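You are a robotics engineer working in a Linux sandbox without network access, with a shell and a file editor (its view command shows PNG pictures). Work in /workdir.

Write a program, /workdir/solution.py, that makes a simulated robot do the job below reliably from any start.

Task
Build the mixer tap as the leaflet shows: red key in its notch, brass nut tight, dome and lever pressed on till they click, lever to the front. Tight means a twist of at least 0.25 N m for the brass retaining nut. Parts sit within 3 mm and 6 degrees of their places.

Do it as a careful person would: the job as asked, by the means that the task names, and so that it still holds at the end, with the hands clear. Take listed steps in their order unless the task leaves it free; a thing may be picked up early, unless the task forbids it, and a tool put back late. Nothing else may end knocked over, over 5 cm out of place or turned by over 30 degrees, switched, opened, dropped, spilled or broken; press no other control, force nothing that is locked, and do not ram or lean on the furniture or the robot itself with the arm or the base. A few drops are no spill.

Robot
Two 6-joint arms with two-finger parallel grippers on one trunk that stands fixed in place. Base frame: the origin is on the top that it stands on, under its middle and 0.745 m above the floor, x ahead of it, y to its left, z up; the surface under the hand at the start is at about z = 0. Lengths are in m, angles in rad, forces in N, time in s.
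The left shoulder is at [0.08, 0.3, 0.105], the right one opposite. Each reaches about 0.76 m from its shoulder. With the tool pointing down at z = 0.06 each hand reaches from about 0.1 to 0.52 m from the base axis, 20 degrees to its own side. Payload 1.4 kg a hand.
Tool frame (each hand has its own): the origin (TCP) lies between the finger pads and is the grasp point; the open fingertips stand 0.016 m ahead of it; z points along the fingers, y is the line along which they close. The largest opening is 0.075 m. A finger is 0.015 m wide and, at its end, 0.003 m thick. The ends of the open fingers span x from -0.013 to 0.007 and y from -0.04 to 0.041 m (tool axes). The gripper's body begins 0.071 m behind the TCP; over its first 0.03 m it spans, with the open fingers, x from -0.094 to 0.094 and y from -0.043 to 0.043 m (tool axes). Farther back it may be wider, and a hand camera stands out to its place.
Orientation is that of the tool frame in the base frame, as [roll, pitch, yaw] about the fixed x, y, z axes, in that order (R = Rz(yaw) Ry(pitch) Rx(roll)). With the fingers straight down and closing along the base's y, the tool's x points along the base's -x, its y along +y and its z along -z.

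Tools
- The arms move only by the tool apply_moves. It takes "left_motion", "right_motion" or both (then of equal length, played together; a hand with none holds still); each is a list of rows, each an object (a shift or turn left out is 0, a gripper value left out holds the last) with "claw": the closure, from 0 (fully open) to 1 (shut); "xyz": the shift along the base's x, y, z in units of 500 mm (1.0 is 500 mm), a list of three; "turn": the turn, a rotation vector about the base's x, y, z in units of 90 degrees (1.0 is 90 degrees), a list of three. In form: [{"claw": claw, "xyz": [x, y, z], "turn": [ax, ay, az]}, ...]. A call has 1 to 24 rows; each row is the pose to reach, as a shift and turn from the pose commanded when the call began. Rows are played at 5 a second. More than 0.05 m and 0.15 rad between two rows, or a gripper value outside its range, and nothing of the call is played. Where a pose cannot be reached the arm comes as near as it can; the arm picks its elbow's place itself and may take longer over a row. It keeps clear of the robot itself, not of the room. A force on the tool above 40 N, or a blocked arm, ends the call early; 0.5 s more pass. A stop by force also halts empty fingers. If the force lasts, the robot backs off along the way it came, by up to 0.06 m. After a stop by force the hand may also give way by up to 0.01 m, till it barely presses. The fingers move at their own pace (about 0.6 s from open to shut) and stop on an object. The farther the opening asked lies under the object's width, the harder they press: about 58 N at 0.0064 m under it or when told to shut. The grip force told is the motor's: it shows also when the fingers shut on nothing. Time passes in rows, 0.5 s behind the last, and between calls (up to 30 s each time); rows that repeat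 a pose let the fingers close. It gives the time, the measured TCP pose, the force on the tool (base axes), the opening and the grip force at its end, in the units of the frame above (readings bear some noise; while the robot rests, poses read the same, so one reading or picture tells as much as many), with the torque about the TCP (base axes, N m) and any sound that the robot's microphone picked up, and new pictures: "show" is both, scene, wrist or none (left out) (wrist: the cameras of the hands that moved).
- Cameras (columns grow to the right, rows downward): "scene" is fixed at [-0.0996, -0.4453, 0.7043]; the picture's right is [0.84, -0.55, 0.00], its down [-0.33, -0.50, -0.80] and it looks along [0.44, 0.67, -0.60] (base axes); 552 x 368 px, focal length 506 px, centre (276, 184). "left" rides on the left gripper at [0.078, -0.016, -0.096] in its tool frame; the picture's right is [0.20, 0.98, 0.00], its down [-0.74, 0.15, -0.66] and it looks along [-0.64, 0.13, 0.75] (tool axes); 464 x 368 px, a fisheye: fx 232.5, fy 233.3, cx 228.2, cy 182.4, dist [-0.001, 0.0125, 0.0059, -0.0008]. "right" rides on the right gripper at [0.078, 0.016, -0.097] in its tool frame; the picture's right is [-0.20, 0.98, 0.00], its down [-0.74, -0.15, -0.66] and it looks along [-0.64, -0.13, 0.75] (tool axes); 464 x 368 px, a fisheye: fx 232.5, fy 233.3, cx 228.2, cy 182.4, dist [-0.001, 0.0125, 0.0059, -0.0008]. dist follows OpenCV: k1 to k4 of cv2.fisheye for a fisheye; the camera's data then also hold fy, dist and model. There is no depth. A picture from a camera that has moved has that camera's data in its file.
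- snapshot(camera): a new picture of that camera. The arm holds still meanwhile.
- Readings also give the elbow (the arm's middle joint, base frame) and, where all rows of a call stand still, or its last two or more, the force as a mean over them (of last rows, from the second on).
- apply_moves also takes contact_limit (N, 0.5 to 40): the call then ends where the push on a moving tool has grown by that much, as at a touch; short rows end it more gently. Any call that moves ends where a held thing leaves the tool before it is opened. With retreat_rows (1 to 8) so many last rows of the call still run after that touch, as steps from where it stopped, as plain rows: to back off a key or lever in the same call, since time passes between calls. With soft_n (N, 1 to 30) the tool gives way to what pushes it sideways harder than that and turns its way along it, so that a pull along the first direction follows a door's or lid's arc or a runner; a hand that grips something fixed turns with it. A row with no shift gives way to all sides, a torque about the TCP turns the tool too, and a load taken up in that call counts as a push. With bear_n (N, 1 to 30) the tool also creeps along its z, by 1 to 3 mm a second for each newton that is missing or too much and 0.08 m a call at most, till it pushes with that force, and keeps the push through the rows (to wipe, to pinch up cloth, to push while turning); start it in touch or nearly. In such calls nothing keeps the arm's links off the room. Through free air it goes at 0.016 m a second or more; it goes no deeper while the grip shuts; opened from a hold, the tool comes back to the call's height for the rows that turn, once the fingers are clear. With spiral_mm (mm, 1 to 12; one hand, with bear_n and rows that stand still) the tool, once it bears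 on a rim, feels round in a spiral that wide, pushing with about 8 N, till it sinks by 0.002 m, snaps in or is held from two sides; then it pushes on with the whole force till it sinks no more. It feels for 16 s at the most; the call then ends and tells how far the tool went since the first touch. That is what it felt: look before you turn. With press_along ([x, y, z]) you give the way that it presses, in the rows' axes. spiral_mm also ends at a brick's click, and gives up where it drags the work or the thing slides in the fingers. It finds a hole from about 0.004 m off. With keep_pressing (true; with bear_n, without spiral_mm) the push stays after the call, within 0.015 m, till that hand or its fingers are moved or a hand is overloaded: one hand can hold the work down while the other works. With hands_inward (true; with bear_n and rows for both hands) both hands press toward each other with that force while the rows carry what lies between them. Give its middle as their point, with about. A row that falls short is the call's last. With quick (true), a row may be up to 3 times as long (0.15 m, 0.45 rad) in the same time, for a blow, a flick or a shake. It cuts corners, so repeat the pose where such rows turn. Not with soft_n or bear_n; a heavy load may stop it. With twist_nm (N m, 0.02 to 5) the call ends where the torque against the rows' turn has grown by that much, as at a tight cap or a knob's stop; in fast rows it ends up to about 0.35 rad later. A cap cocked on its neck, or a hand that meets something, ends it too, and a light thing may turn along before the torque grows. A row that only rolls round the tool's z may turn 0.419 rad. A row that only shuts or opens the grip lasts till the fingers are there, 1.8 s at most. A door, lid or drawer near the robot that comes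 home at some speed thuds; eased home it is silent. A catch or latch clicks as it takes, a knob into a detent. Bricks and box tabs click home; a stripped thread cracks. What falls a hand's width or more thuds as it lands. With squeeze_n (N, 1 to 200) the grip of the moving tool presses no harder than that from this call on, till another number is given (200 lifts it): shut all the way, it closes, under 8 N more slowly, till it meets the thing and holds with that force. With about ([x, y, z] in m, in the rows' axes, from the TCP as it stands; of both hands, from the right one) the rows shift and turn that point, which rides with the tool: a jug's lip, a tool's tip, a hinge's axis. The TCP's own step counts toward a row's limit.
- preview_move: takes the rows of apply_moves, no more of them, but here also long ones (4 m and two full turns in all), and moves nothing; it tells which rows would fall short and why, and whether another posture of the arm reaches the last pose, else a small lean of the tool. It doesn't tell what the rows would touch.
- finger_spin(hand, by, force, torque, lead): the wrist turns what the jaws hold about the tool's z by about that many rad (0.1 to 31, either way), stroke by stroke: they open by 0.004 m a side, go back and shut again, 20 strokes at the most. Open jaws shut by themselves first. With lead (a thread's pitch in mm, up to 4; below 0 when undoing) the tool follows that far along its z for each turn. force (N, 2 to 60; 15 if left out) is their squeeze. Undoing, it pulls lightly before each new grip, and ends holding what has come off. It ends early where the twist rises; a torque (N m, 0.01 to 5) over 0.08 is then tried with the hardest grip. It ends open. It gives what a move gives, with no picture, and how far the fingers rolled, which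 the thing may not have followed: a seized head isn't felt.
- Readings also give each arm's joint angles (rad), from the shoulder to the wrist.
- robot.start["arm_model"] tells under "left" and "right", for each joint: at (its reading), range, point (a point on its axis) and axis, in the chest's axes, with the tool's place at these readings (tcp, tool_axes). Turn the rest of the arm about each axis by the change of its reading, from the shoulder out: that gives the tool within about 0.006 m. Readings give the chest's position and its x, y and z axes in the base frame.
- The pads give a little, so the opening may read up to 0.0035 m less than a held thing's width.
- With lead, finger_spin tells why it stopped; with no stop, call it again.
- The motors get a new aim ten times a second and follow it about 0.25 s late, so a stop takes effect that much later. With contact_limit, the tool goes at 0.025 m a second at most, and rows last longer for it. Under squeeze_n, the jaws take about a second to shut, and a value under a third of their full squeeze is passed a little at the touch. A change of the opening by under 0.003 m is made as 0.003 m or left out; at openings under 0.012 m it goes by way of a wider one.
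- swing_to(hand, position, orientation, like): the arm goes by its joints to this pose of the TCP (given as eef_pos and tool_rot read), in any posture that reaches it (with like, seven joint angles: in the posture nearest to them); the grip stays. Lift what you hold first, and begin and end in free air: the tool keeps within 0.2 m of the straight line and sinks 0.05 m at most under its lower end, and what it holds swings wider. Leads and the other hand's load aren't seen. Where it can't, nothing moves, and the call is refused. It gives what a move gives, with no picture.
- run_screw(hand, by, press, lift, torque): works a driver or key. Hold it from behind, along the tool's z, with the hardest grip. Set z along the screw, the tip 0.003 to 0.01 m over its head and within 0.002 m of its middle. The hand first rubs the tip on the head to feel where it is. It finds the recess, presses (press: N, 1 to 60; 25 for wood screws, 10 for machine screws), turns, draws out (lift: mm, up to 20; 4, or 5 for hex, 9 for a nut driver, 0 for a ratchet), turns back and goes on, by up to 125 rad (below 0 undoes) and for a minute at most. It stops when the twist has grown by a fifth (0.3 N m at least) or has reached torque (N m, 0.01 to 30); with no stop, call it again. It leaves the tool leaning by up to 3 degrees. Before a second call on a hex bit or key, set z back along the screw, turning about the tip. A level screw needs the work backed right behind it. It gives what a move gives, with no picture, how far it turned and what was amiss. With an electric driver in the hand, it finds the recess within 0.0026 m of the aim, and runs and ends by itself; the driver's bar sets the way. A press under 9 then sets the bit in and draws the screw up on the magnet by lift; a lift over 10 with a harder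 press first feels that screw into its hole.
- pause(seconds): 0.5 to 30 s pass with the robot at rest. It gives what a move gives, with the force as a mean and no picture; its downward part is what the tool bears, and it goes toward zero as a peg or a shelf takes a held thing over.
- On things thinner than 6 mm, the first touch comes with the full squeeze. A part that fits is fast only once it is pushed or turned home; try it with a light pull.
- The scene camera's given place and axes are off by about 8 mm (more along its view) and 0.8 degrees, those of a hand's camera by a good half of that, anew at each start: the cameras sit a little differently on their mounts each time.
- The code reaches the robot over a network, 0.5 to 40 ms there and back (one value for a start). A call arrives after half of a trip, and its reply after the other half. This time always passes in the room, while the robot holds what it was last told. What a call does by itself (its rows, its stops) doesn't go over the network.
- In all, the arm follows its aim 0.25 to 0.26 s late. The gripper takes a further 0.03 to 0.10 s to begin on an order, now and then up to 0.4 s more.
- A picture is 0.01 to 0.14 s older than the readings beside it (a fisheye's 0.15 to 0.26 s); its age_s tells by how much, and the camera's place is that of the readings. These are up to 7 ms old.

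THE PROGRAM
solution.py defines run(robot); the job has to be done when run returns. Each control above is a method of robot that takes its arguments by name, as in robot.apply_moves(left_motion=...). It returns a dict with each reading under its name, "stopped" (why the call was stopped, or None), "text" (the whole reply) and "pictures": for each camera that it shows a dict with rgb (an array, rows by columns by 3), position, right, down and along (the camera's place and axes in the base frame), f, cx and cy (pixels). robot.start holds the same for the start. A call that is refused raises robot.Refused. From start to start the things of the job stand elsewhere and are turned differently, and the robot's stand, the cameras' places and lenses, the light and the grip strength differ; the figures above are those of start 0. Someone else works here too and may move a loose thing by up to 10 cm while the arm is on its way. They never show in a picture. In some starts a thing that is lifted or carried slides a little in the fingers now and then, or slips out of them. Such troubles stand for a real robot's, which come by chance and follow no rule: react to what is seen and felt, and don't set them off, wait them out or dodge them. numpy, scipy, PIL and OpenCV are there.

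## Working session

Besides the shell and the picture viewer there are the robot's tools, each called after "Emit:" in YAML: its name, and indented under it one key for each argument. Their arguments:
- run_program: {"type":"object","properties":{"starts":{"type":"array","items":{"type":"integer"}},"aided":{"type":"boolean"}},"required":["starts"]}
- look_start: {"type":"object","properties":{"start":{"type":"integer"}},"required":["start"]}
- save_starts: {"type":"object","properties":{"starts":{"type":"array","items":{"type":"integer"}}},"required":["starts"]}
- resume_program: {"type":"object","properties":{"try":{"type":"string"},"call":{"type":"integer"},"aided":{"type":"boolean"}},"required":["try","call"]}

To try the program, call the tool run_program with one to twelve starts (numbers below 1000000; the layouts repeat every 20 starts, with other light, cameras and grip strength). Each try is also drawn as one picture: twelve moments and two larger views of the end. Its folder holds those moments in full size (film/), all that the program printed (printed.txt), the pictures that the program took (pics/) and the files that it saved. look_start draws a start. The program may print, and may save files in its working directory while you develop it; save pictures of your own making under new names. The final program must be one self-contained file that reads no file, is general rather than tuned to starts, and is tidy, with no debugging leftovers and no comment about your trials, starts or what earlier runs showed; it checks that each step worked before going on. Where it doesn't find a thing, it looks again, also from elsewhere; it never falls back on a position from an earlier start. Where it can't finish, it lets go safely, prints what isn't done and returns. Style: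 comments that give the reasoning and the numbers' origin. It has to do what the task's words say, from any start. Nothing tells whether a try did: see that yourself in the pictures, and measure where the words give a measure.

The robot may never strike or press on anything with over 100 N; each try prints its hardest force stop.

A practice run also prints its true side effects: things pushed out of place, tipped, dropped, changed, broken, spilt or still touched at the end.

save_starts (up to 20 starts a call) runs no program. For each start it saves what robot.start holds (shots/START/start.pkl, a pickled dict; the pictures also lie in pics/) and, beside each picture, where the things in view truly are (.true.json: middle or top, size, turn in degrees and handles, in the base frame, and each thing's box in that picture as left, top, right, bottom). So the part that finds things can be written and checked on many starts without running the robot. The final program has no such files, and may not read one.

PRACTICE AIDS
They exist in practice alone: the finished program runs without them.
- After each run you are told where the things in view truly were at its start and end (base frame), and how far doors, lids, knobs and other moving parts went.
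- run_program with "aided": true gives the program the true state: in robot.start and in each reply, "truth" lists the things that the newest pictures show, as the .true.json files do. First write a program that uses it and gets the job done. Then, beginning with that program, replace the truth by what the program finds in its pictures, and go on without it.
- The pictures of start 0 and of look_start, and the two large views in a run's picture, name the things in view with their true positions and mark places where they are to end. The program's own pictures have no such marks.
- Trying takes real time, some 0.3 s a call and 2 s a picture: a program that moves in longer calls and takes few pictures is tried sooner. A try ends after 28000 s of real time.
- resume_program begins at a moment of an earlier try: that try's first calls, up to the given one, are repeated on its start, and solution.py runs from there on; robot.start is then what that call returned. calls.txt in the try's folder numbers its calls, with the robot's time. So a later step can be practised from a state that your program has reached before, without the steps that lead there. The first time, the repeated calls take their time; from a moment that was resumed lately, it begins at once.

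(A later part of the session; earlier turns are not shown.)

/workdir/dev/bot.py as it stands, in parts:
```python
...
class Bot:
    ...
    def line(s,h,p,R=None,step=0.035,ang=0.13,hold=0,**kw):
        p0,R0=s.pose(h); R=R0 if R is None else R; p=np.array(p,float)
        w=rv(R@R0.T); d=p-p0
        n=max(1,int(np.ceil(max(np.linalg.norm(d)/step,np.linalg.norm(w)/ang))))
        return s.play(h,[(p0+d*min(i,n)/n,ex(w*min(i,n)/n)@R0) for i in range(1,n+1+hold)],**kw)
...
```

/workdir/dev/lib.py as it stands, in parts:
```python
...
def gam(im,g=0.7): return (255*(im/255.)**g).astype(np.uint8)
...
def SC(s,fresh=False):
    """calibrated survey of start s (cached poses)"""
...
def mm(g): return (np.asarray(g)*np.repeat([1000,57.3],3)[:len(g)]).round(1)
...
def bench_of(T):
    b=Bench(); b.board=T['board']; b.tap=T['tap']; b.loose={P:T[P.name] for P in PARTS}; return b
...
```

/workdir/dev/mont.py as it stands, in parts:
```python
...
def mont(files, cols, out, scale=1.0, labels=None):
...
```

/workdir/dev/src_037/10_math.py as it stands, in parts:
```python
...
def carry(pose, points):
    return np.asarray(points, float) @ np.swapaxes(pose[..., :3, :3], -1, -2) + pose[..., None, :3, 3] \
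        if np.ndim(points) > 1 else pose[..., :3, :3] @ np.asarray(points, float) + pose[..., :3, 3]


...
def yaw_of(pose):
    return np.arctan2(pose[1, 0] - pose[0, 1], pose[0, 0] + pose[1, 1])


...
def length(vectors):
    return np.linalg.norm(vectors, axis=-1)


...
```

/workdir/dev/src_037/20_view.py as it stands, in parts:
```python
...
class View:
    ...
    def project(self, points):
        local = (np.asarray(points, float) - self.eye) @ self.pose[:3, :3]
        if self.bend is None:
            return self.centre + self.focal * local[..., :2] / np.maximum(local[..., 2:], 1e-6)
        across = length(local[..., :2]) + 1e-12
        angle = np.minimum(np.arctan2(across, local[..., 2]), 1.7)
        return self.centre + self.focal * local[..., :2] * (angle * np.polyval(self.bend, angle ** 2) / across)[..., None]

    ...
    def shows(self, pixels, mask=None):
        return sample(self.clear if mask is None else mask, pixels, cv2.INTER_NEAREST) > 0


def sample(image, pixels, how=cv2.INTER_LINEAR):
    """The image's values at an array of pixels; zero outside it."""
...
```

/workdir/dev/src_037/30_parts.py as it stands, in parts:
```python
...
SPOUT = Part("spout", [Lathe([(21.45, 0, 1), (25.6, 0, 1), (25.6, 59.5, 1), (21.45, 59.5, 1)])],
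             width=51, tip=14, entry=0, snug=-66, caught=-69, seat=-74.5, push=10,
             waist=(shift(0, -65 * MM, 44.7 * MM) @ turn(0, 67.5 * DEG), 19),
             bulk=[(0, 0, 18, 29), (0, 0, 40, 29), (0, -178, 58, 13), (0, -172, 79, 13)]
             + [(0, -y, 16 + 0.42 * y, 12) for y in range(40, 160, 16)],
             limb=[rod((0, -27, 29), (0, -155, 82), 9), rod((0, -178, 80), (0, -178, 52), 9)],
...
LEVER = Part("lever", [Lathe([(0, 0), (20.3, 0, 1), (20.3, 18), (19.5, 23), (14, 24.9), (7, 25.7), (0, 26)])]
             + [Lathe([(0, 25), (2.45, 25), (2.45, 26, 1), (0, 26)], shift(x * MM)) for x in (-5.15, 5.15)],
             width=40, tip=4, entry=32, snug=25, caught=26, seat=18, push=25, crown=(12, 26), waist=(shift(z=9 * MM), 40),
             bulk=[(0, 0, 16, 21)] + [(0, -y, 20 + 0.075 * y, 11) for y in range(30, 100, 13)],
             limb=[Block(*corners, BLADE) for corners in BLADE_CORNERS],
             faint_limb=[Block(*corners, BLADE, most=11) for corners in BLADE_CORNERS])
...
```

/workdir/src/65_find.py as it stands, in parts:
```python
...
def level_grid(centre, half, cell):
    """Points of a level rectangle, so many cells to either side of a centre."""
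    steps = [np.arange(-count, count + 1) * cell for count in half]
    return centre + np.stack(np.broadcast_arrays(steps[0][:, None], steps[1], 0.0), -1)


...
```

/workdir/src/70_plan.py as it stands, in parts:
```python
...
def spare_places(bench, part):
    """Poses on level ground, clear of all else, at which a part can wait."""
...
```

```bash
cd /workdir; cat dev/lib.py; cat dev/fake.py; cat dev/pivot.py; cat dev/rec.py; cat dev/tput.py; cat dev/them.py; cat tr.sh; cat dev/score.py
```

```text
import glob,pickle,json,sys,time
sys.path.insert(0,'/workdir/dev')
from mont import mont
for _f in sorted(glob.glob('/workdir/src/*.py')): exec(compile(open(_f).read(),_f,'exec'))
np.set_printoptions(precision=4,suppress=True,linewidth=170)
def L(run):
    return pickle.load(open(glob.glob('/workdir/runs/%03d*/log.pkl'%run)[0] if isinstance(run,int) else '/workdir/runs/%s/log.pkl'%run,'rb'))
def state(log,i):
    while 'left_eef_pos' not in log[i][2]: i-=1
    return log[i][2]
def read_pose(r,h): return pose_of(r[h+'_eef_pos'],Rotation.from_euler('xyz',r[h+'_tool_rot']).as_matrix())
def V(log,i,cam=None):
    d=log[i][2]['pictures']; cam=cam or list(d)[0]; v=View(d[cam])
    if cam!='scene':
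        s=state(log,i); v.hand=cam; v.reading=read_pose(s,cam); v.tool=v.reading; v.opening=s[cam+'_gripper_width']; v.mount=inverse(v.reading)@v.pose
    return v
def gam(im,g=0.7): return (255*(im/255.)**g).astype(np.uint8)
def draw(v,pts=(),centre=None,half=None,out=400,g=0.7,rot=None):
    """pts: list of Nx3 base-frame arrays; upright crop about centre (+-half m) or the whole picture"""
    cols=[(0,255,0),(0,0,255),(255,128,0),(0,255,255),(255,0,255)]
    if centre is None:
        s=out/368; im=cv2.resize(gam(v.rgb[...,::-1],g),None,fx=s,fy=s,interpolation=cv2.INTER_CUBIC); f=lambda P:(v.project(P)+.5)*s-.5
    else:
        T=np.array(centre,float); a=unit(T-v.eye); r=unit(np.cross(a,UP)); d=np.cross(a,r); res=2*half/out; D=length(T-v.eye)
        x,y=np.meshgrid((np.arange(out)-out/2)*res,(np.arange(out)-out/2)*res)
        im=gam(sample(v.rgb,v.project(T+x[...,None]*r+y[...,None]*d),cv2.INTER_CUBIC)[...,::-1],g).copy()
        f=lambda P:np.c_[(P-v.eye)@r,(P-v.eye)@d]/((P-v.eye)@a)[:,None]*D/res+out/2
    for k,P in enumerate(pts):
        if len(P):
            for u in f(np.asarray(P)):
                if np.abs(u).max()<5000: cv2.circle(im,(int(u[0]*16),int(u[1]*16)),12,cols[k%5],-1,cv2.LINE_AA,4)
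    if centre is None and v.hand and rot is not False: im=cv2.rotate(im,cv2.ROTATE_180)
    return im
def outline(v,shape,pose,px=4,hiding=()):
    back=inverse(pose); e=carry(back,v.eye)
    return carry(pose,seen_contours(shape,e,px*length(e)/v.focal[0],[(o,back@p) for o,p in hiding])[0])
def start(s): return [('start',{},pickle.load(open('/workdir/shots/%d/start.pkl'%s,'rb')))]
def HV(log,i,hands,cam=None):
    v=V(log,i,cam); v.hand=hands[v.hand]; v.hand.place(v); v.i=i; return v
def calib(log,idx,st=None):
    hands={h:Hand(h,st or log[0][2]) for h in('left','right')}
    views=[HV(log,i,hands,h) for i in idx for h in (log[i][2].get('pictures') or {}) if h!='scene']
    q=[hd.find_mount([v for v in views if v.hand is hd][:6]) for hd in hands.values()]
    return hands,views,q,calibrate(list(hands.values()),views)
NAMES={'granite offcut with the tap body':'tap','swivel spout':'spout','tap cartridge':'cartridge','brass retaining nut':'nut','chrome dome':'dome','tap lever':'lever','tap kit board':'board','mixer tap leaflet':'leaflet'}
def true_poses(things):
    o={}
    for t in things:
        n=NAMES.get(t['name']); c=np.array(t['centre']); Y=turn(2,t['yaw']*DEG)
        if n=='tap': o[n]=shift(c[0],c[1],t['foot_top_z'][1])@Y@shift(y=0.0453)
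        elif n=='spout': o[n]=shift(*c)@Y@turn(0,t['tilt']*DEG)@shift(0,0.081,-0.0455)
        elif n=='board': o[n]=shift(c[0],c[1],0.009)@Y@turn(2,np.pi/2)
        elif n=='leaflet': o[n]=shift(c[0],c[1],0)@Y
        elif n: o[n]=shift(*c)@Y@shift(0,{'lever':.0405,'cartridge':.0015}.get(n,0),-{'lever':.0158,'cartridge':.0337,'nut':.007,'dome':.0142}[n])
    return o
def S(s):
    log=pickle.load(open(glob.glob('/workdir/runs/00[789]_start%d/log.pkl'%s)[0],'rb'))
    T={}
    for l in log: T.update(true_poses(l[2].get('truth',[])))
    return log,T
def SC(s,fresh=False):
    """calibrated survey of start s (cached poses)"""
    import os
    log,T=S(s); idx=[i for i,l in enumerate(log) if l[2].get('pictures')]; f='/workdir/dev/cache/s%d.pkl'%s
    if fresh or not os.path.exists(f):
        hands,views,q,n=calib(log,idx); os.makedirs('/workdir/dev/cache',exist_ok=True)
        pickle.dump(({k:h.__dict__ for k,h in hands.items()},[v.pose for v in views],q,n),open(f,'wb'))
    hd,poses,q,n=pickle.load(open(f,'rb'))
    hands={k:Hand(k,log[0][2]) for k in hd}
    for k in hd: hands[k].__dict__.update(hd[k])
    views=[HV(log,i,hands,h) for i in idx for h in log[i][2]['pictures'] if h!='scene']
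    for v,p in zip(views,poses): v.pose=p; v.tool=p@inverse(v.hand.mount)
    return hands,views,T,(q,n)
def ST(f):
    d=pickle.load(open('/workdir/runs/'+f,'rb')); hands={}
    for hd in d['hands']:
        h=Hand.__new__(Hand); h.failures=[]; h.__dict__.update(hd); hands[h.side]=h
    return hands,d
def mm(g): return (np.asarray(g)*np.repeat([1000,57.3],3)[:len(g)]).round(1)
def pics(log): return [i for i,l in enumerate(log) if l[2].get('pictures')]

BY={p.name:p for p in PARTS}
def bench_of(T):
    b=Bench(); b.board=T['board']; b.tap=T['tap']; b.loose={P:T[P.name] for P in PARTS}; return b
def HB(s):
    log,T=S(s); hd=pickle.load(open('/workdir/dev/cache/s%d.pkl'%s,'rb'))[0]
    hands=[Hand(k,log[0][2]) for k in('left','right')]
    for h in hands: h.__dict__.update(hd[h.side])
    return hands,bench_of(T)
def R(run):
    """log, hands and the latest state of a run"""
    log=L(run); fs=sorted(glob.glob('/workdir/runs/%s/state*.pkl'%run),key=lambda f:int(f.split('state')[-1][:-4]))
    return log,ST(fs[0].split('runs/')[1])[0]
def TT(log,i):
    T={}
    for l in log[:i+1]: T.update(true_poses(l[2].get('truth',[])))
    return T
def RS(run):
    """calibrated first survey of a full run (cached)"""
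    import os
    log=L(run); idx=pics(log)[:13]; f='/workdir/dev/cache/%s.pkl'%run
    if not os.path.exists(f):
        hands={h:Hand(h,log[0][2]) for h in('left','right')}
        views=[HV(log,i,hands,h) for i in idx for h in log[i][2]['pictures'] if h!='scene']
        q=[hd.find_mount([v for v in views if v.hand is hd]) for hd in hands.values()]; n=calibrate(list(hands.values()),views)
        pickle.dump(({k:h.__dict__ for k,h in hands.items()},[v.pose for v in views],q,n),open(f,'wb'))
    hd,poses,q,n=pickle.load(open(f,'rb'))
    hands={k:Hand(k,log[0][2]) for k in hd}
    for k in hd: hands[k].__dict__.update(hd[k])
    views=[HV(log,i,hands,h) for i in idx for h in log[i][2]['pictures'] if h!='scene']
    for v,p in zip(views,poses): v.pose=p; v.tool=p@inverse(v.hand.mount)
    return hands,views,TT(log,idx[-1]),(q,n)
def SS_(s): return SC(int(s)) if str(s).isdigit() else RS(s)
Hand.failures=()
_s=open('/workdir/dev/d0.py').read(); exec(_s[_s.index('def restore('):_s.index('def load_state(')])
def fake_job(run,n,call=None):
    """a Job as it stood at a saved state, without a robot"""
    hands,d=ST('%s/state%d.pkl'%(run,n)); log=L(run)
    job=Job.__new__(Job); rig=job.rig=Rig.__new__(Rig); rig.reply=log[call or n][2]; rig.rng=np.random.default_rng(0); rig.hands=list(hands.values()); rig.lead=d['lead']; rig.snaps=d.get("snaps",max(len(d["done"])-3,0)); job.retrying=False
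    restore(job,d,run)
    return job,log
def trace(*a): pass
def mark(*a): pass
_s=open('/workdir/dev/drops.py').read(); exec(_s[:_s.index('def dev(')])
class Enough(BaseException): pass
def dev(robot):
    real_take=Job.take; real_book=Job.book; st={}
    def take(job,part,move,by_waist=False):
        real_take(job,part,move,by_waist)
        if not st:
            st['rng']=np.random.default_rng(int(abs(job.bench.tap[0,3])*1e6)); st['todo']=[SPOUT,CARTRIDGE]
        if part in st['todo']:
            st['todo'].remove(part); g=job.grip
            if part is SPOUT and g.heading()>0:
                rise(job.rig,g.hand,0.07); job.rig.jaws(g.hand,0,squeeze=9); job.rig.jaws(g.hand,0); rise(job.rig,g.hand,0.02); trace('PIVOT')
                g.see(job.rig.look(g.hand))
            else: arm_drop(job,st['rng'])
    def book(job,part):
        real_book(job,part)
        if part is CARTRIDGE: raise Enough()
    Job.take=take; Job.book=book
    try: _inner(robot)
    except Enough: print('cartridge home')


import pickle, time, traceback
class Rec:
    def __init__(s, robot):
        s.r = robot; s.start = robot.start; s.Refused = robot.Refused; s.log = [('start', {}, robot.start)]
    def __getattr__(s, name):
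        f = getattr(s.r, name)
        def g(**kw):
            r = f(**kw); s.log.append((name, kw, r))
            t = r.get('text', '')
            if (r.get('stopped') and 'torque' not in r['stopped']) or 'out of reach' in t or r.get('heard'):
                line='%d !! %s %s %s' % (BASE+len(s.log) - 1, (r.get('stopped') or '')[:90], r.get('heard') or '', [l[-70:] for l in t.split('\n') if 'out of reach' in l] or '')
                open('trace.txt','a').write(line+'\n')
            return r
        return g
    def save(s): pickle.dump(s.log, open('log.pkl', 'wb'))
np.set_printoptions(precision=4, suppress=True, linewidth=170)
_inner = globals().get('run')
def run(robot):
    global REC
    rec = REC = Rec(robot); t0=time.time()
    try: (globals().get('dev') or _inner)(rec)
    except Setback as e: print('SETBACK',e)
    except Exception: print(traceback.format_exc(limit=-3)[-900:])
    finally: rec.save(); print('real %.0f s'%(time.time()-t0))
exec(open('/workdir/dev/lib.py').read())
# for each layout and part: planned grasp, pivoted by some angles -> is there a resting place?
for s in range(20):
    hands,b=HB(s)
    row=[]
    for part in (SPOUT,LEVER,CARTRIDGE):
        bb=copy.copy(b); bb.loose=dict(b.loose); bb.fitted={}
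        for p in PARTS[:PARTS.index(part)]:
            bb.loose.pop(p); bb.fitted[p]=seat_of(p)
        try: mv=plan(hands,bb,part,4)
        except Setback as e: row.append('noplan'); continue
        bb.loose.pop(part); held=inverse(mv.grasp); o=''
        for a in (-45,-30,-15,0,15,30,45):
            h=shift(*PAD)@turn(1,a*DEG)@shift(*-PAD)@held
            c=resting_place(hands,bb,part,mv.hand,inverse(h)).cost
            o+=' %3.0f'%c
        row.append('%s n=%3d h=%4.0f'%(part.name[:3],len(spare_places(bb,part)),np.degrees(np.arctan2(-held[1,0],held[1,1])))+o)
    print(s,' | '.join(row),flush=True)
exec(open('/workdir/dev/lib.py').read()); exec(open('/workdir/dev/fake.py').read())
job,log=fake_job('036_start49',345)
hands,b=job.rig.hands,job.bench; part=CARTRIDGE
print({p.name:mm(gap(np.eye(4),v)) for p,v in b.loose.items()},mm(gap(np.eye(4),b.tap)),{p.name:mm(gap(np.eye(4),v)) for p,v in b.fitted.items()})
print('now',waist_costs(hands,b,part).min(1))
for o in list(b.loose):
    if o is part: continue
    bb=copy.copy(b); bb.loose={p:v for p,v in b.loose.items() if p is not o}
    print(o.name,waist_costs(hands,bb,part).min(1))
for a in (-80,-40,40,80): print(a,waist_costs(hands,b.with_spout(a*DEG),part).min(1))
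i=[k for k in pics(log) if k<=345][-3:]
H={h.side:h for h in hands}
mont([draw(HV(log,k,H),[outline(HV(log,k,H),part.shape,b.loose[part])]) for k in i],'/workdir/viz/hem.png',3)
#!/bin/bash
# tr.sh RUN_startS [from] [to] : compact trace
awk -v a=${2:-0} -v b=${3:-99999} '$1>=a && $1<=b' runs/$1/trace.txt | cut -c1-150 | awk '{k=$2; if((k=="lower"||k=="press"||k=="stroke")&&k==p){n++; last=$0; next} if(n>0){print last}; n=0; if(k!="STATE")print; p=k}'
"""final truth of a run: yaws relative to the slab, offsets from the ideal places"""
exec(open('/workdir/dev/lib.py').read())
for run in sorted(glob.glob('/workdir/runs/%s_start*'%sys.argv[1]),key=lambda r:int(r.split('start')[-1])):
    run=run.split('/')[-1]; log=L(run); T={}; T0={}
    for l in log:
        for t in l[2].get('truth',[]): T[NAMES.get(t['name'])]=t; T0.setdefault(NAMES.get(t['name']),t)
    if 'tap' not in T: print(run,'no truth'); continue
    y=T['tap']['yaw']; w=lambda a:(a+180)%360-180
    print('%-14s calls %4d'%(run,len(log)),' '.join('%s z%.0f y%+.0f t%d |'%(n[:3],T[n]['centre'][2]*1000,w(T[n]['yaw']-y)*(n in('spout','cartridge','lever')),T[n]['tilt']) for n in('spout','cartridge','nut','dome','lever')),
      'slab moved %.0f mm %.0f deg'%(length(np.subtract(T['tap']['centre'],T0['tap']['centre']))*1000,w(y-T0['tap']['yaw'])),open('/workdir/runs/%s/printed.txt'%run).read().count('Setback'))
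```

View /workdir/viz/hem.png

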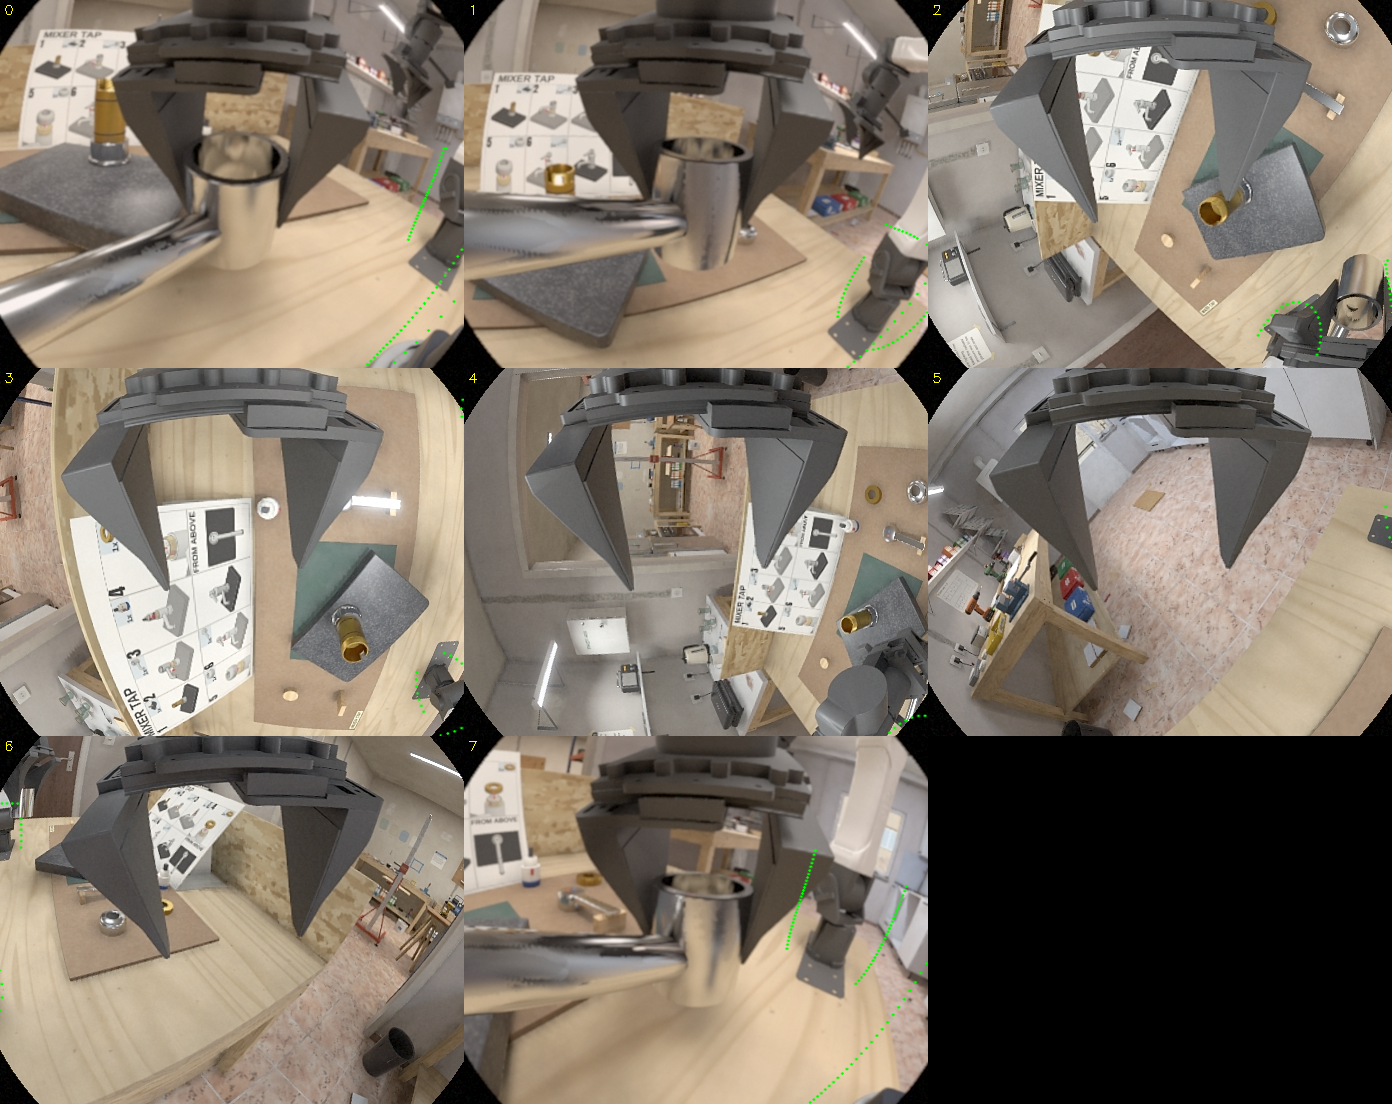

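```bash
cd /workdir; cat > dev/plate.py <<'E'
exec(open('/workdir/dev/lib.py').read())
ims=[]
for s in (3,5,8):
    hands,views,T,_=SC(s)
    for y in (0.3,-0.3):
        c=np.array([0.06,y,0.01])
        vs=[v for v in views if v.shows(v.project(c)) and v.shows(v.project(c+[0,-np.sign(y)*0.1,0]))]
        vs=sorted(vs,key=lambda v:length(v.eye-c))
        for v in vs[:2]:
            g=level_grid(c,(150,150),0.001)
            im=gam(sample(v.rgb,v.project(g),cv2.INTER_CUBIC)[...,::-1]).copy()
            for k in range(0,301,50):
                cv2.line(im,(k,0),(k,300),(0,255,0),1); cv2.line(im,(0,k),(300,k),(0,255,0),1)
            ims.append(im)
mont(ims,4,'/workdir/viz/plate.png')
E
OMP_NUM_THREADS=1 python3 dev/plate.py; cat dev/mont.py
```

```text
import sys, cv2, numpy as np
def mont(files, cols, out, scale=1.0, labels=None):
    ims=[cv2.imread(f) if isinstance(f,str) else f for f in files]
    ims=[cv2.resize(i,None,fx=scale,fy=scale,interpolation=cv2.INTER_CUBIC) for i in ims]
    h=max(i.shape[0] for i in ims); w=max(i.shape[1] for i in ims)
    rows=(len(ims)+cols-1)//cols
    M=np.zeros((rows*h,cols*w,3),np.uint8)
    for k,i in enumerate(ims):
        r,c=divmod(k,cols); M[r*h:r*h+i.shape[0],c*w:c*w+i.shape[1]]=i
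        l=labels[k] if labels else (files[k][-28:] if isinstance(files[k],str) else str(k))
        cv2.putText(M,str(l),(c*w+4,r*h+14),0,0.45,(0,255,255),1)
    cv2.imwrite(out,M)
if __name__=='__main__':
    mont(sys.argv[4:],int(sys.argv[2]),sys.argv[1],float(sys.argv[3]))
```

View /workdir/viz/plate.png

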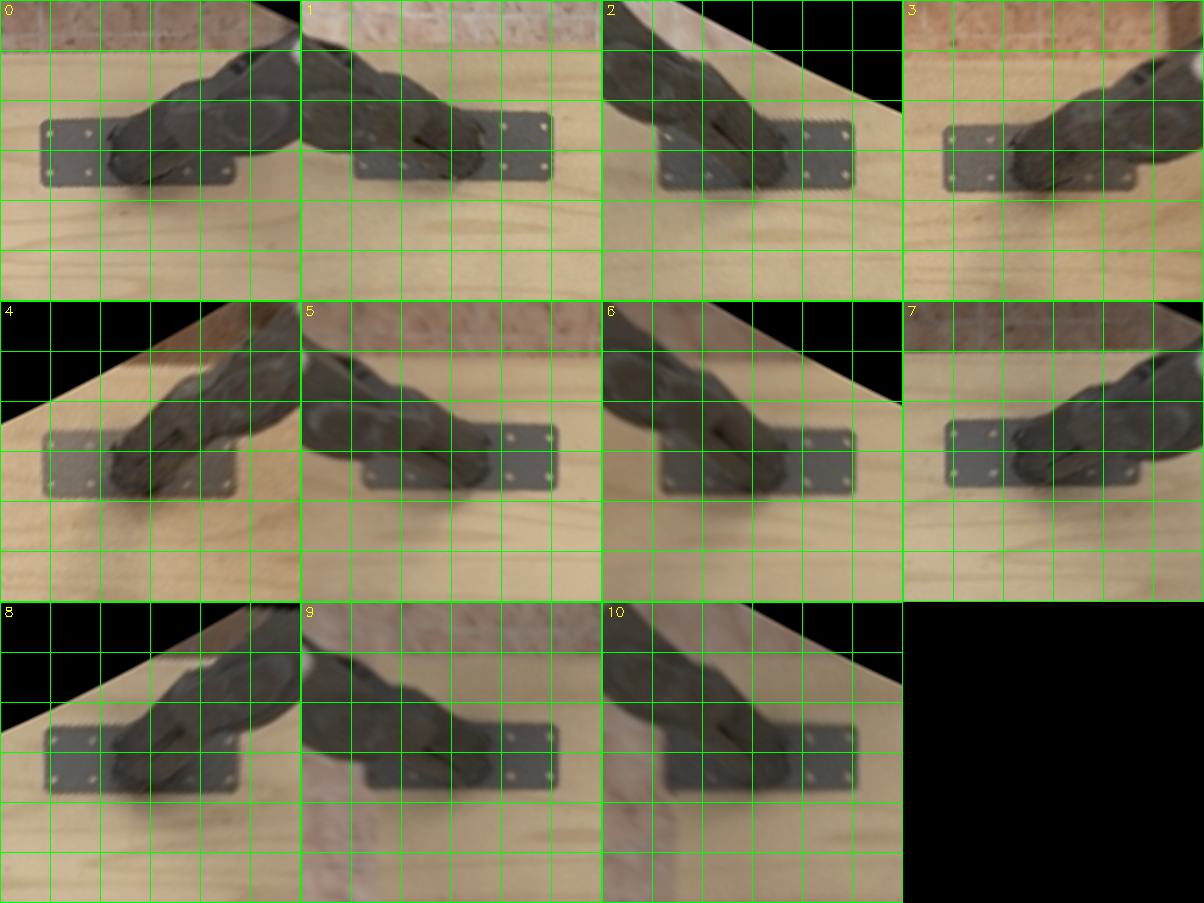

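```bash
cd /workdir; cat > dev/table.py <<'E'
exec(open('/workdir/dev/lib.py').read())
ims=[]
for s in range(20):
    hands,views,T,_=SC(s)
    c=np.array([0.25,0,0.0]); cell=0.004
    g=level_grid(c,(90,175),cell)
    st=[]
    for v in views:
        px=v.project(g); im=sample(v.rgb,px).astype(float); im[~(v.shows(px)>0)]=np.nan; st.append(im)
    im=gam(np.nan_to_num(np.nanmedian(st,0))[...,::-1]).copy()
    f=lambda P:tuple(int(round(u)) for u in ((P[1]-c[1])/cell+175,(P[0]-c[0])/cell+90))
    b=bench_of(T)
    for part,col in ((SPOUT,(0,0,255)),(LEVER,(255,0,0))):
        P=spare_places(b,part); pts=carry(P,part.bulk[:,:3]).reshape(-1,3)
        hull=cv2.convexHull(np.array([f(p) for p in pts])); cv2.polylines(im,[hull],True,col,1)
    cv2.rectangle(im,f((0.16,-0.42)),f((0.46,0.42)),(0,255,0),1)
    ims.append(im)
mont(ims,4,'/workdir/viz/table.png')
E
OMP_NUM_THREADS=1 python3 dev/table.py 2>&1 | grep -v Warn | tail -3
```

```text
  im=gam(np.nan_to_num(np.nanmedian(st,0))[...,::-1]).copy()
```

View /workdir/viz/table.png

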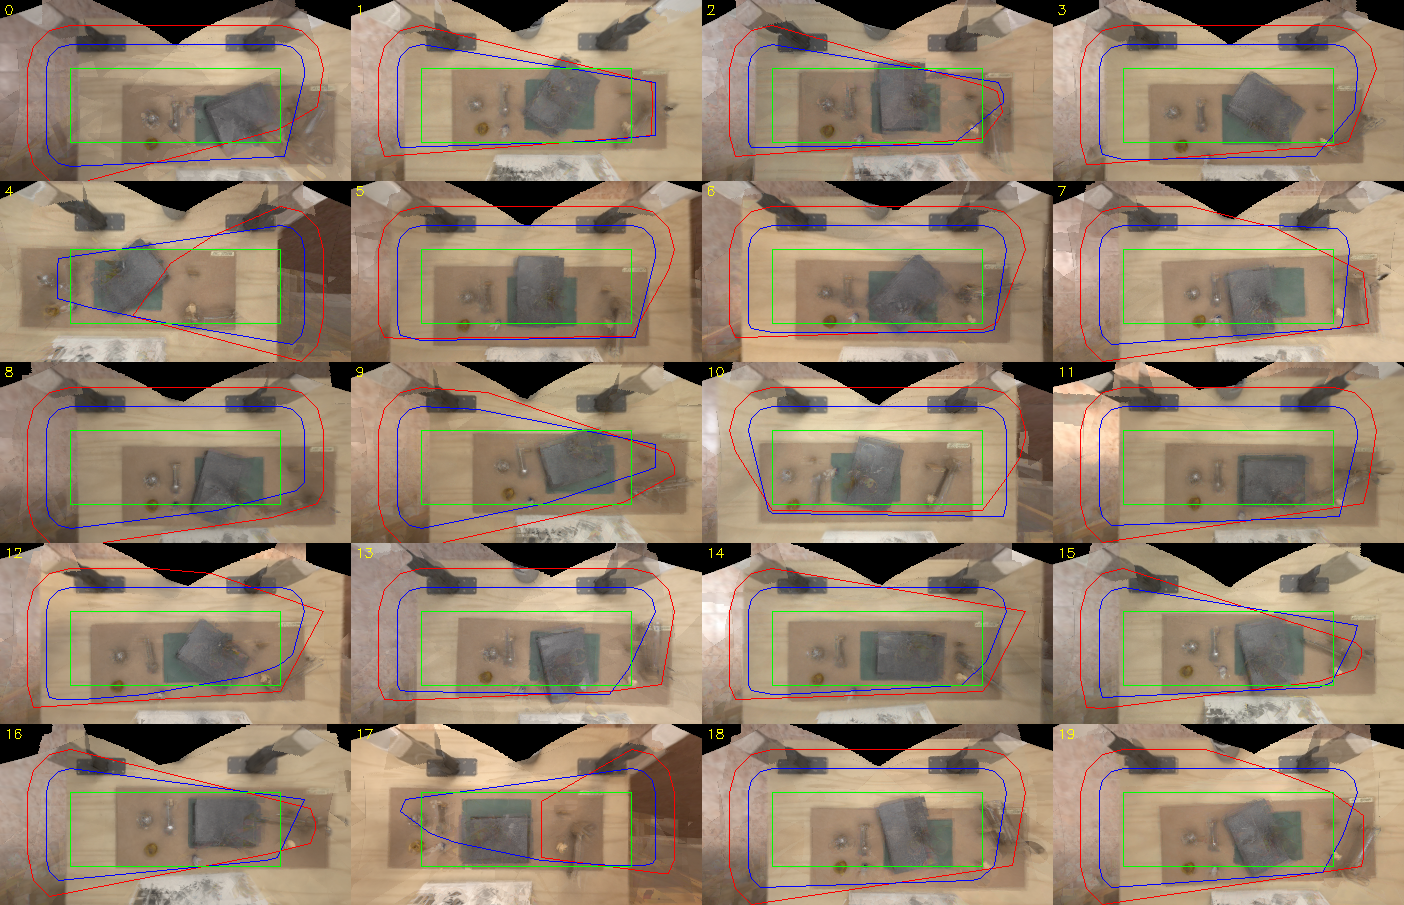

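```bash
cd /workdir; cat > dev/table2.py <<'E'
exec(open('/workdir/dev/lib.py').read())
import warnings; warnings.simplefilter('ignore')
ims=[]
for s in range(20):
    hands,views,T,_=SC(s)
    B=T['board']; cell=0.002
    row=[]
    for sg in (-1,1):
        c=np.array([0.28,B[1,3]+sg*0.55,0.0])
        g=level_grid(c,(170,80),cell)
        st=[]
        for v in sorted(views,key=lambda v:length(v.eye-c))[:6]:
            px=v.project(g); im=sample(v.rgb,px).astype(float); im[~(v.shows(px)>0)]=np.nan; st.append(im)
        im=gam(np.nan_to_num(np.nanmedian(st,0))[...,::-1]).copy()
        for k in (-50,-25,0,25,50): cv2.line(im,(80+k,0),(80+k,12),(0,255,0),1); cv2.line(im,(80+k,170),(80+k,182),(0,255,0),1)
        row.append(im)
    ims.append(np.hstack(row)); print(s,mm(B[:2,3]),round(np.degrees(yaw_of(B)),1))
mont(ims,5,'/workdir/viz/table.png')
E
OMP_NUM_THREADS=1 python3 dev/table2.py 2>&1 | tail -20
```

```text
0 [385. 210.] 0.0
1 [327. 127.] 0.0
2 [335. 110.] 0.0
3 [385. 110.] 0.0
4 [ 325. -183.] -1.0
5 [385.  60.] 0.0
6 [369. 102.] -1.0
7 [357. 164.] 2.0
8 [385. 210.] 0.0
9 [335. 210.] 0.0
10 [368. -46.] 0.0
11 [380. 171.] 0.0
12 [365.  88.] 1.0
13 [360. 148.] -2.0
14 [357.  68.] 0.0
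15 [335. 160.] 0.0
16 [305. 186.] 0.0
17 [ 306. -118.] -1.0
18 [385. 160.] 0.0
19 [361. 154.] 2.0
```

View /workdir/viz/table.png

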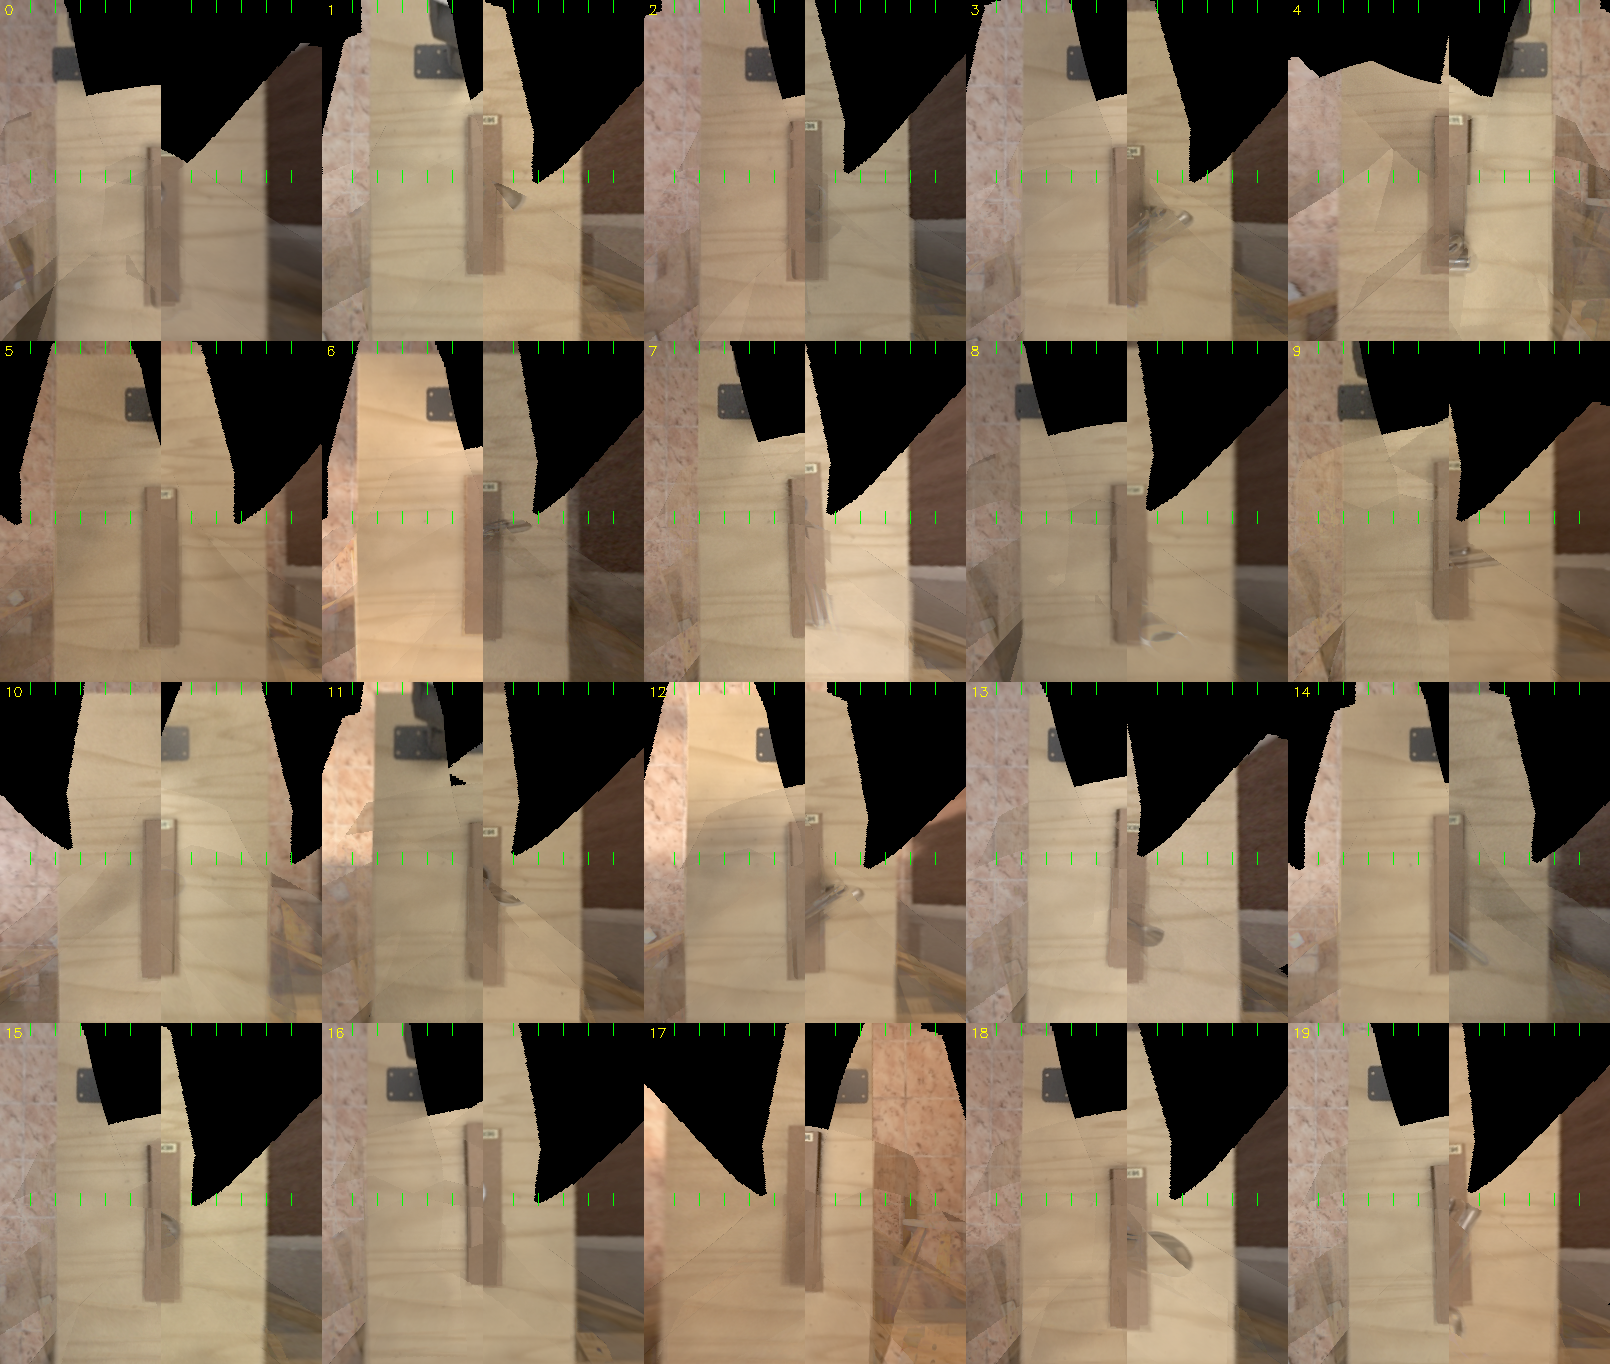

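```bash
cd /workdir; cat dev/tplan.py; cat src/20_view.py | sed -n 1,140p; cat dev/ed.py
```

```text
exec(open('/workdir/dev/lib.py').read())
for s in map(int,sys.argv[1:]):
    hands,b=HB(s); t=time.time(); line='%2d '%s
    later=b.with_spout(0.0)
    for part in PARTS[1:]:
        picks=pick_costs(hands,b,part)
        if pick_costs(hands,later,part).min()>picks.min()+4:
            m=relay(hands,later,part,best_few(hands,grasps(part),picks))
            line+='%s aside %.1f; '%(part.name[:3],m.cost)
            if m.hand: b.loose[part]=m.place
    for part in PARTS:
        line+=part.name[:3]
        try:
            for detour in (4,8,30,30):
                m=plan(hands,b,part,detour)
                e=m.hand.joints_to_reach(b.loose[part]@m.grasp)[2]
                line+=' %s%.1f(l%.0f e%.1f)'%(m.hand.side[0],m.cost,np.degrees(np.arccos(-m.grasp[2,2])),e)
                if m.place is None: break
                b.loose[part]=m.place; line+='>'
        except Setback as e: line+=' FAIL'
        del b.loose[part]; b.fitted[part]=seat_of(part); line+=' | '
    print(line,'%.0fs'%(time.time()-t),flush=True)


# ---------------------------------------------------------------- pictures

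class View:
    """A picture with the best known pose of its camera (axes: right, down, along)."""

    def __init__(self, picture):
        self.rgb = np.asarray(picture["rgb"])
        self.focal = np.array([picture["f"], picture.get("fy", picture["f"])])
        self.centre = np.array([picture["cx"], picture["cy"]])
        self.bend = np.r_[picture["dist"][::-1], 1] if picture.get("model") == "fisheye" else None
        u, _, v = np.linalg.svd(np.column_stack([picture[k] for k in ("right", "down", "along")]))
        self.pose = pose_of(picture["position"], u @ v)
        self.hand = self.reading = self.opening = self.tool = None

        # Brightness and two colour differences, doubled: brass and bare board
        # often differ in colour alone.
        red, green, blue = np.moveaxis(cv2.GaussianBlur(self.rgb.astype(np.float32), (0, 0), 0.6), -1, 0)
        grey = (red + green + blue) / 3
        self.tones = np.dstack([grey, red - green, (red + green) / 2 - blue])
        self.in_frame = np.ones(grey.shape, np.uint8)
        if self.bend is not None:
            rows, columns = np.indices(grey.shape)
            self.in_frame[np.hypot(columns - self.centre[0], rows - self.centre[1]) > self.focal[0] * 1.02] = 0
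        self.clear = self.in_frame

    @property
    def eye(self):
        return self.pose[:3, 3]

    def project(self, points):
        local = (np.asarray(points, float) - self.eye) @ self.pose[:3, :3]
        if self.bend is None:
            return self.centre + self.focal * local[..., :2] / np.maximum(local[..., 2:], 1e-6)
        across = length(local[..., :2]) + 1e-12
        angle = np.minimum(np.arctan2(across, local[..., 2]), 1.7)
        return self.centre + self.focal * local[..., :2] * (angle * np.polyval(self.bend, angle ** 2) / across)[..., None]

    def own_rays(self, pixels):
        """Unit rays through pixels, in the camera's axes."""
        flat = (np.asarray(pixels, float) - self.centre) / self.focal
        if self.bend is None:
            return unit(np.concatenate([flat, np.ones_like(flat[..., :1])], -1))
        seen = angle = length(flat)[..., None] + 1e-12
        for _ in range(5):
            angle = seen / np.polyval(self.bend, angle ** 2)
        return np.concatenate([flat * np.sin(angle) / seen, np.cos(angle)], -1)

    def rays(self, pixels):
        return self.own_rays(pixels) @ self.pose[:3, :3].T

    def on_level(self, pixels, height):
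        """Where the rays through pixels meet the level plane at this height."""
        rays = self.rays(pixels)
        return self.eye + rays * (height - self.eye[2]) / np.minimum(rays[..., 2:], -1e-3)

    def shows(self, pixels, mask=None):
        return sample(self.clear if mask is None else mask, pixels, cv2.INTER_NEAREST) > 0


def sample(image, pixels, how=cv2.INTER_LINEAR):
    """The image's values at an array of pixels; zero outside it."""
    flat = np.asarray(pixels, np.float32).reshape(-1, 2)
    count = len(flat)
    # cv2.remap wants a map with sides under 32768.
    grid = np.zeros((count // 1024 + 1, 1024, 2), np.float32)
    grid.reshape(-1, 2)[:count] = flat
    values = cv2.remap(image, grid, None, how)
    return values.reshape((-1,) + image.shape[2:])[:count].reshape(np.shape(pixels)[:-1] + image.shape[2:])


# ---------------------------------------------------------------- shapes
# Every solid gives its contours as seen from an eye (points and directions)
# and tells how far points lie from it.

class Lathe:
    """A solid of revolution about z, from a closed anticlockwise profile.

    The profile's corners are (radius, height) in mm; those with a third
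    entry are sharp and show as rings.
    """

    CELL, MARGIN = 0.25, 20

    def __init__(self, profile, pose=None):
        self.pose = np.eye(4) if pose is None else pose
        corners = np.array([corner[:2] for corner in profile], float)
        sharp = [len(corner) > 2 for corner in profile]
        self.rings = corners[sharp] * MM
        sides = np.roll(corners, -1, 0) - corners
        normals = unit(np.column_stack([sides[:, 1], -sides[:, 0]]))
        smooth = unit(normals + np.roll(normals, 1, 0))
        self.walls = []
        for k, side in enumerate(sides):
            following = (k + 1) % len(sides)
            first = normals[k] if sharp[k] else smooth[k]
            last = normals[k] if sharp[following] else smooth[following]
            if max(first[0], last[0]) > 0.05:
                part = np.linspace(0, 1, int(length(side) / 1.5) + 2)[:, None]
                self.walls.append(((corners[k] + part * side) * MM, unit(first + part * (last - first))))
        self.low = corners[:, 1].min() - self.MARGIN
        cells = np.round((corners - [0, self.low]) / self.CELL).astype(np.int32)
        section = np.zeros(cells.max(0)[::-1] + int(self.MARGIN / self.CELL), np.uint8)
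        cv2.fillPoly(section, [cells], 1)
        self.field = (cv2.distanceTransform(1 - section, cv2.DIST_L2, 5)
                      - cv2.distanceTransform(section, cv2.DIST_L2, 5)) * self.CELL * MM

    def contours(self, eye, spacing):
        points, directions = [np.zeros((0, 3))], [np.zeros((0, 3))]
        for radius, height in self.rings:
            angle = np.linspace(0, 2 * np.pi, max(8, int(2 * np.pi * radius / spacing)), endpoint=False)
            points.append(np.column_stack([radius * np.cos(angle), radius * np.sin(angle), np.full_like(angle, height)]))
            directions.append(np.column_stack([-np.sin(angle), np.cos(angle), 0 * angle]))
        away, bearing = np.hypot(eye[0], eye[1]) + 1e-9, np.arctan2(eye[1], eye[0])
        for places, normals in self.walls:
            # The outline is where the surface's normal is square to the line
            # of sight. Solve for the angle on a fine profile, then thin it out.
            fine = np.linspace(0, len(places) - 1, 12 * len(places))
            r, h, nr, nh = (np.interp(fine, np.arange(len(places)), v) for v in (*places.T, *normals.T))
            cosine = (nr * r + nh * (h - eye[2])) / (np.maximum(nr, 1e-6) * away)
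            r, h, nr, nh, cosine = (v[np.abs(cosine) <= 1] for v in (r, h, nr, nh, cosine))
            for hand in (-1, 1) if len(r) > 1 else ():
                angle = bearing + hand * np.arccos(cosine)
                point = np.column_stack([r * np.cos(angle), r * np.sin(angle), h])
                normal = np.column_stack([nr * np.cos(angle), nr * np.sin(angle), nh])
                direction = unit(np.cross(normal, point - eye))
                run = np.r_[0, np.cumsum(np.abs((np.diff(point, axis=0) * direction[1:]).sum(1)))]
                keep = np.unique(np.searchsorted(run, np.arange(spacing / 2, run[-1], spacing)))
                points.append(point[keep])
                directions.append(direction[keep])
        return np.vstack(points), np.vstack(directions)

    def distance(self, points):
        cells = np.stack([np.hypot(points[..., 0], points[..., 1]) / MM, points[..., 2] / MM - self.low], -1) / self.CELL
        within = np.clip(cells, 0, np.array(self.field.shape[::-1]) - 1)
        return sample(self.field, within, cv2.INTER_NEAREST) + length(cells - within) * self.CELL * MM


class Block:
def edit(path,*pairs):
    p='/workdir/src/'+path; s=open(p).read()
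    for a,b in zip(pairs[::2],pairs[1::2]):
        assert s.count(a)==1,(path,s.count(a),a)
        s=s.replace(a,b)
    open(p,'w').write(s)
def between(path,a,b,new):
    """replace from the start of a up to (not including) b"""
    p='/workdir/src/'+path; s=open(p).read()
    assert s.count(a)==1,(path,s.count(a),a)
    i=s.index(a); j=len(s) if b is None else s.index(b,i)
    open(p,'w').write(s[:i]+new+s[j:])
```

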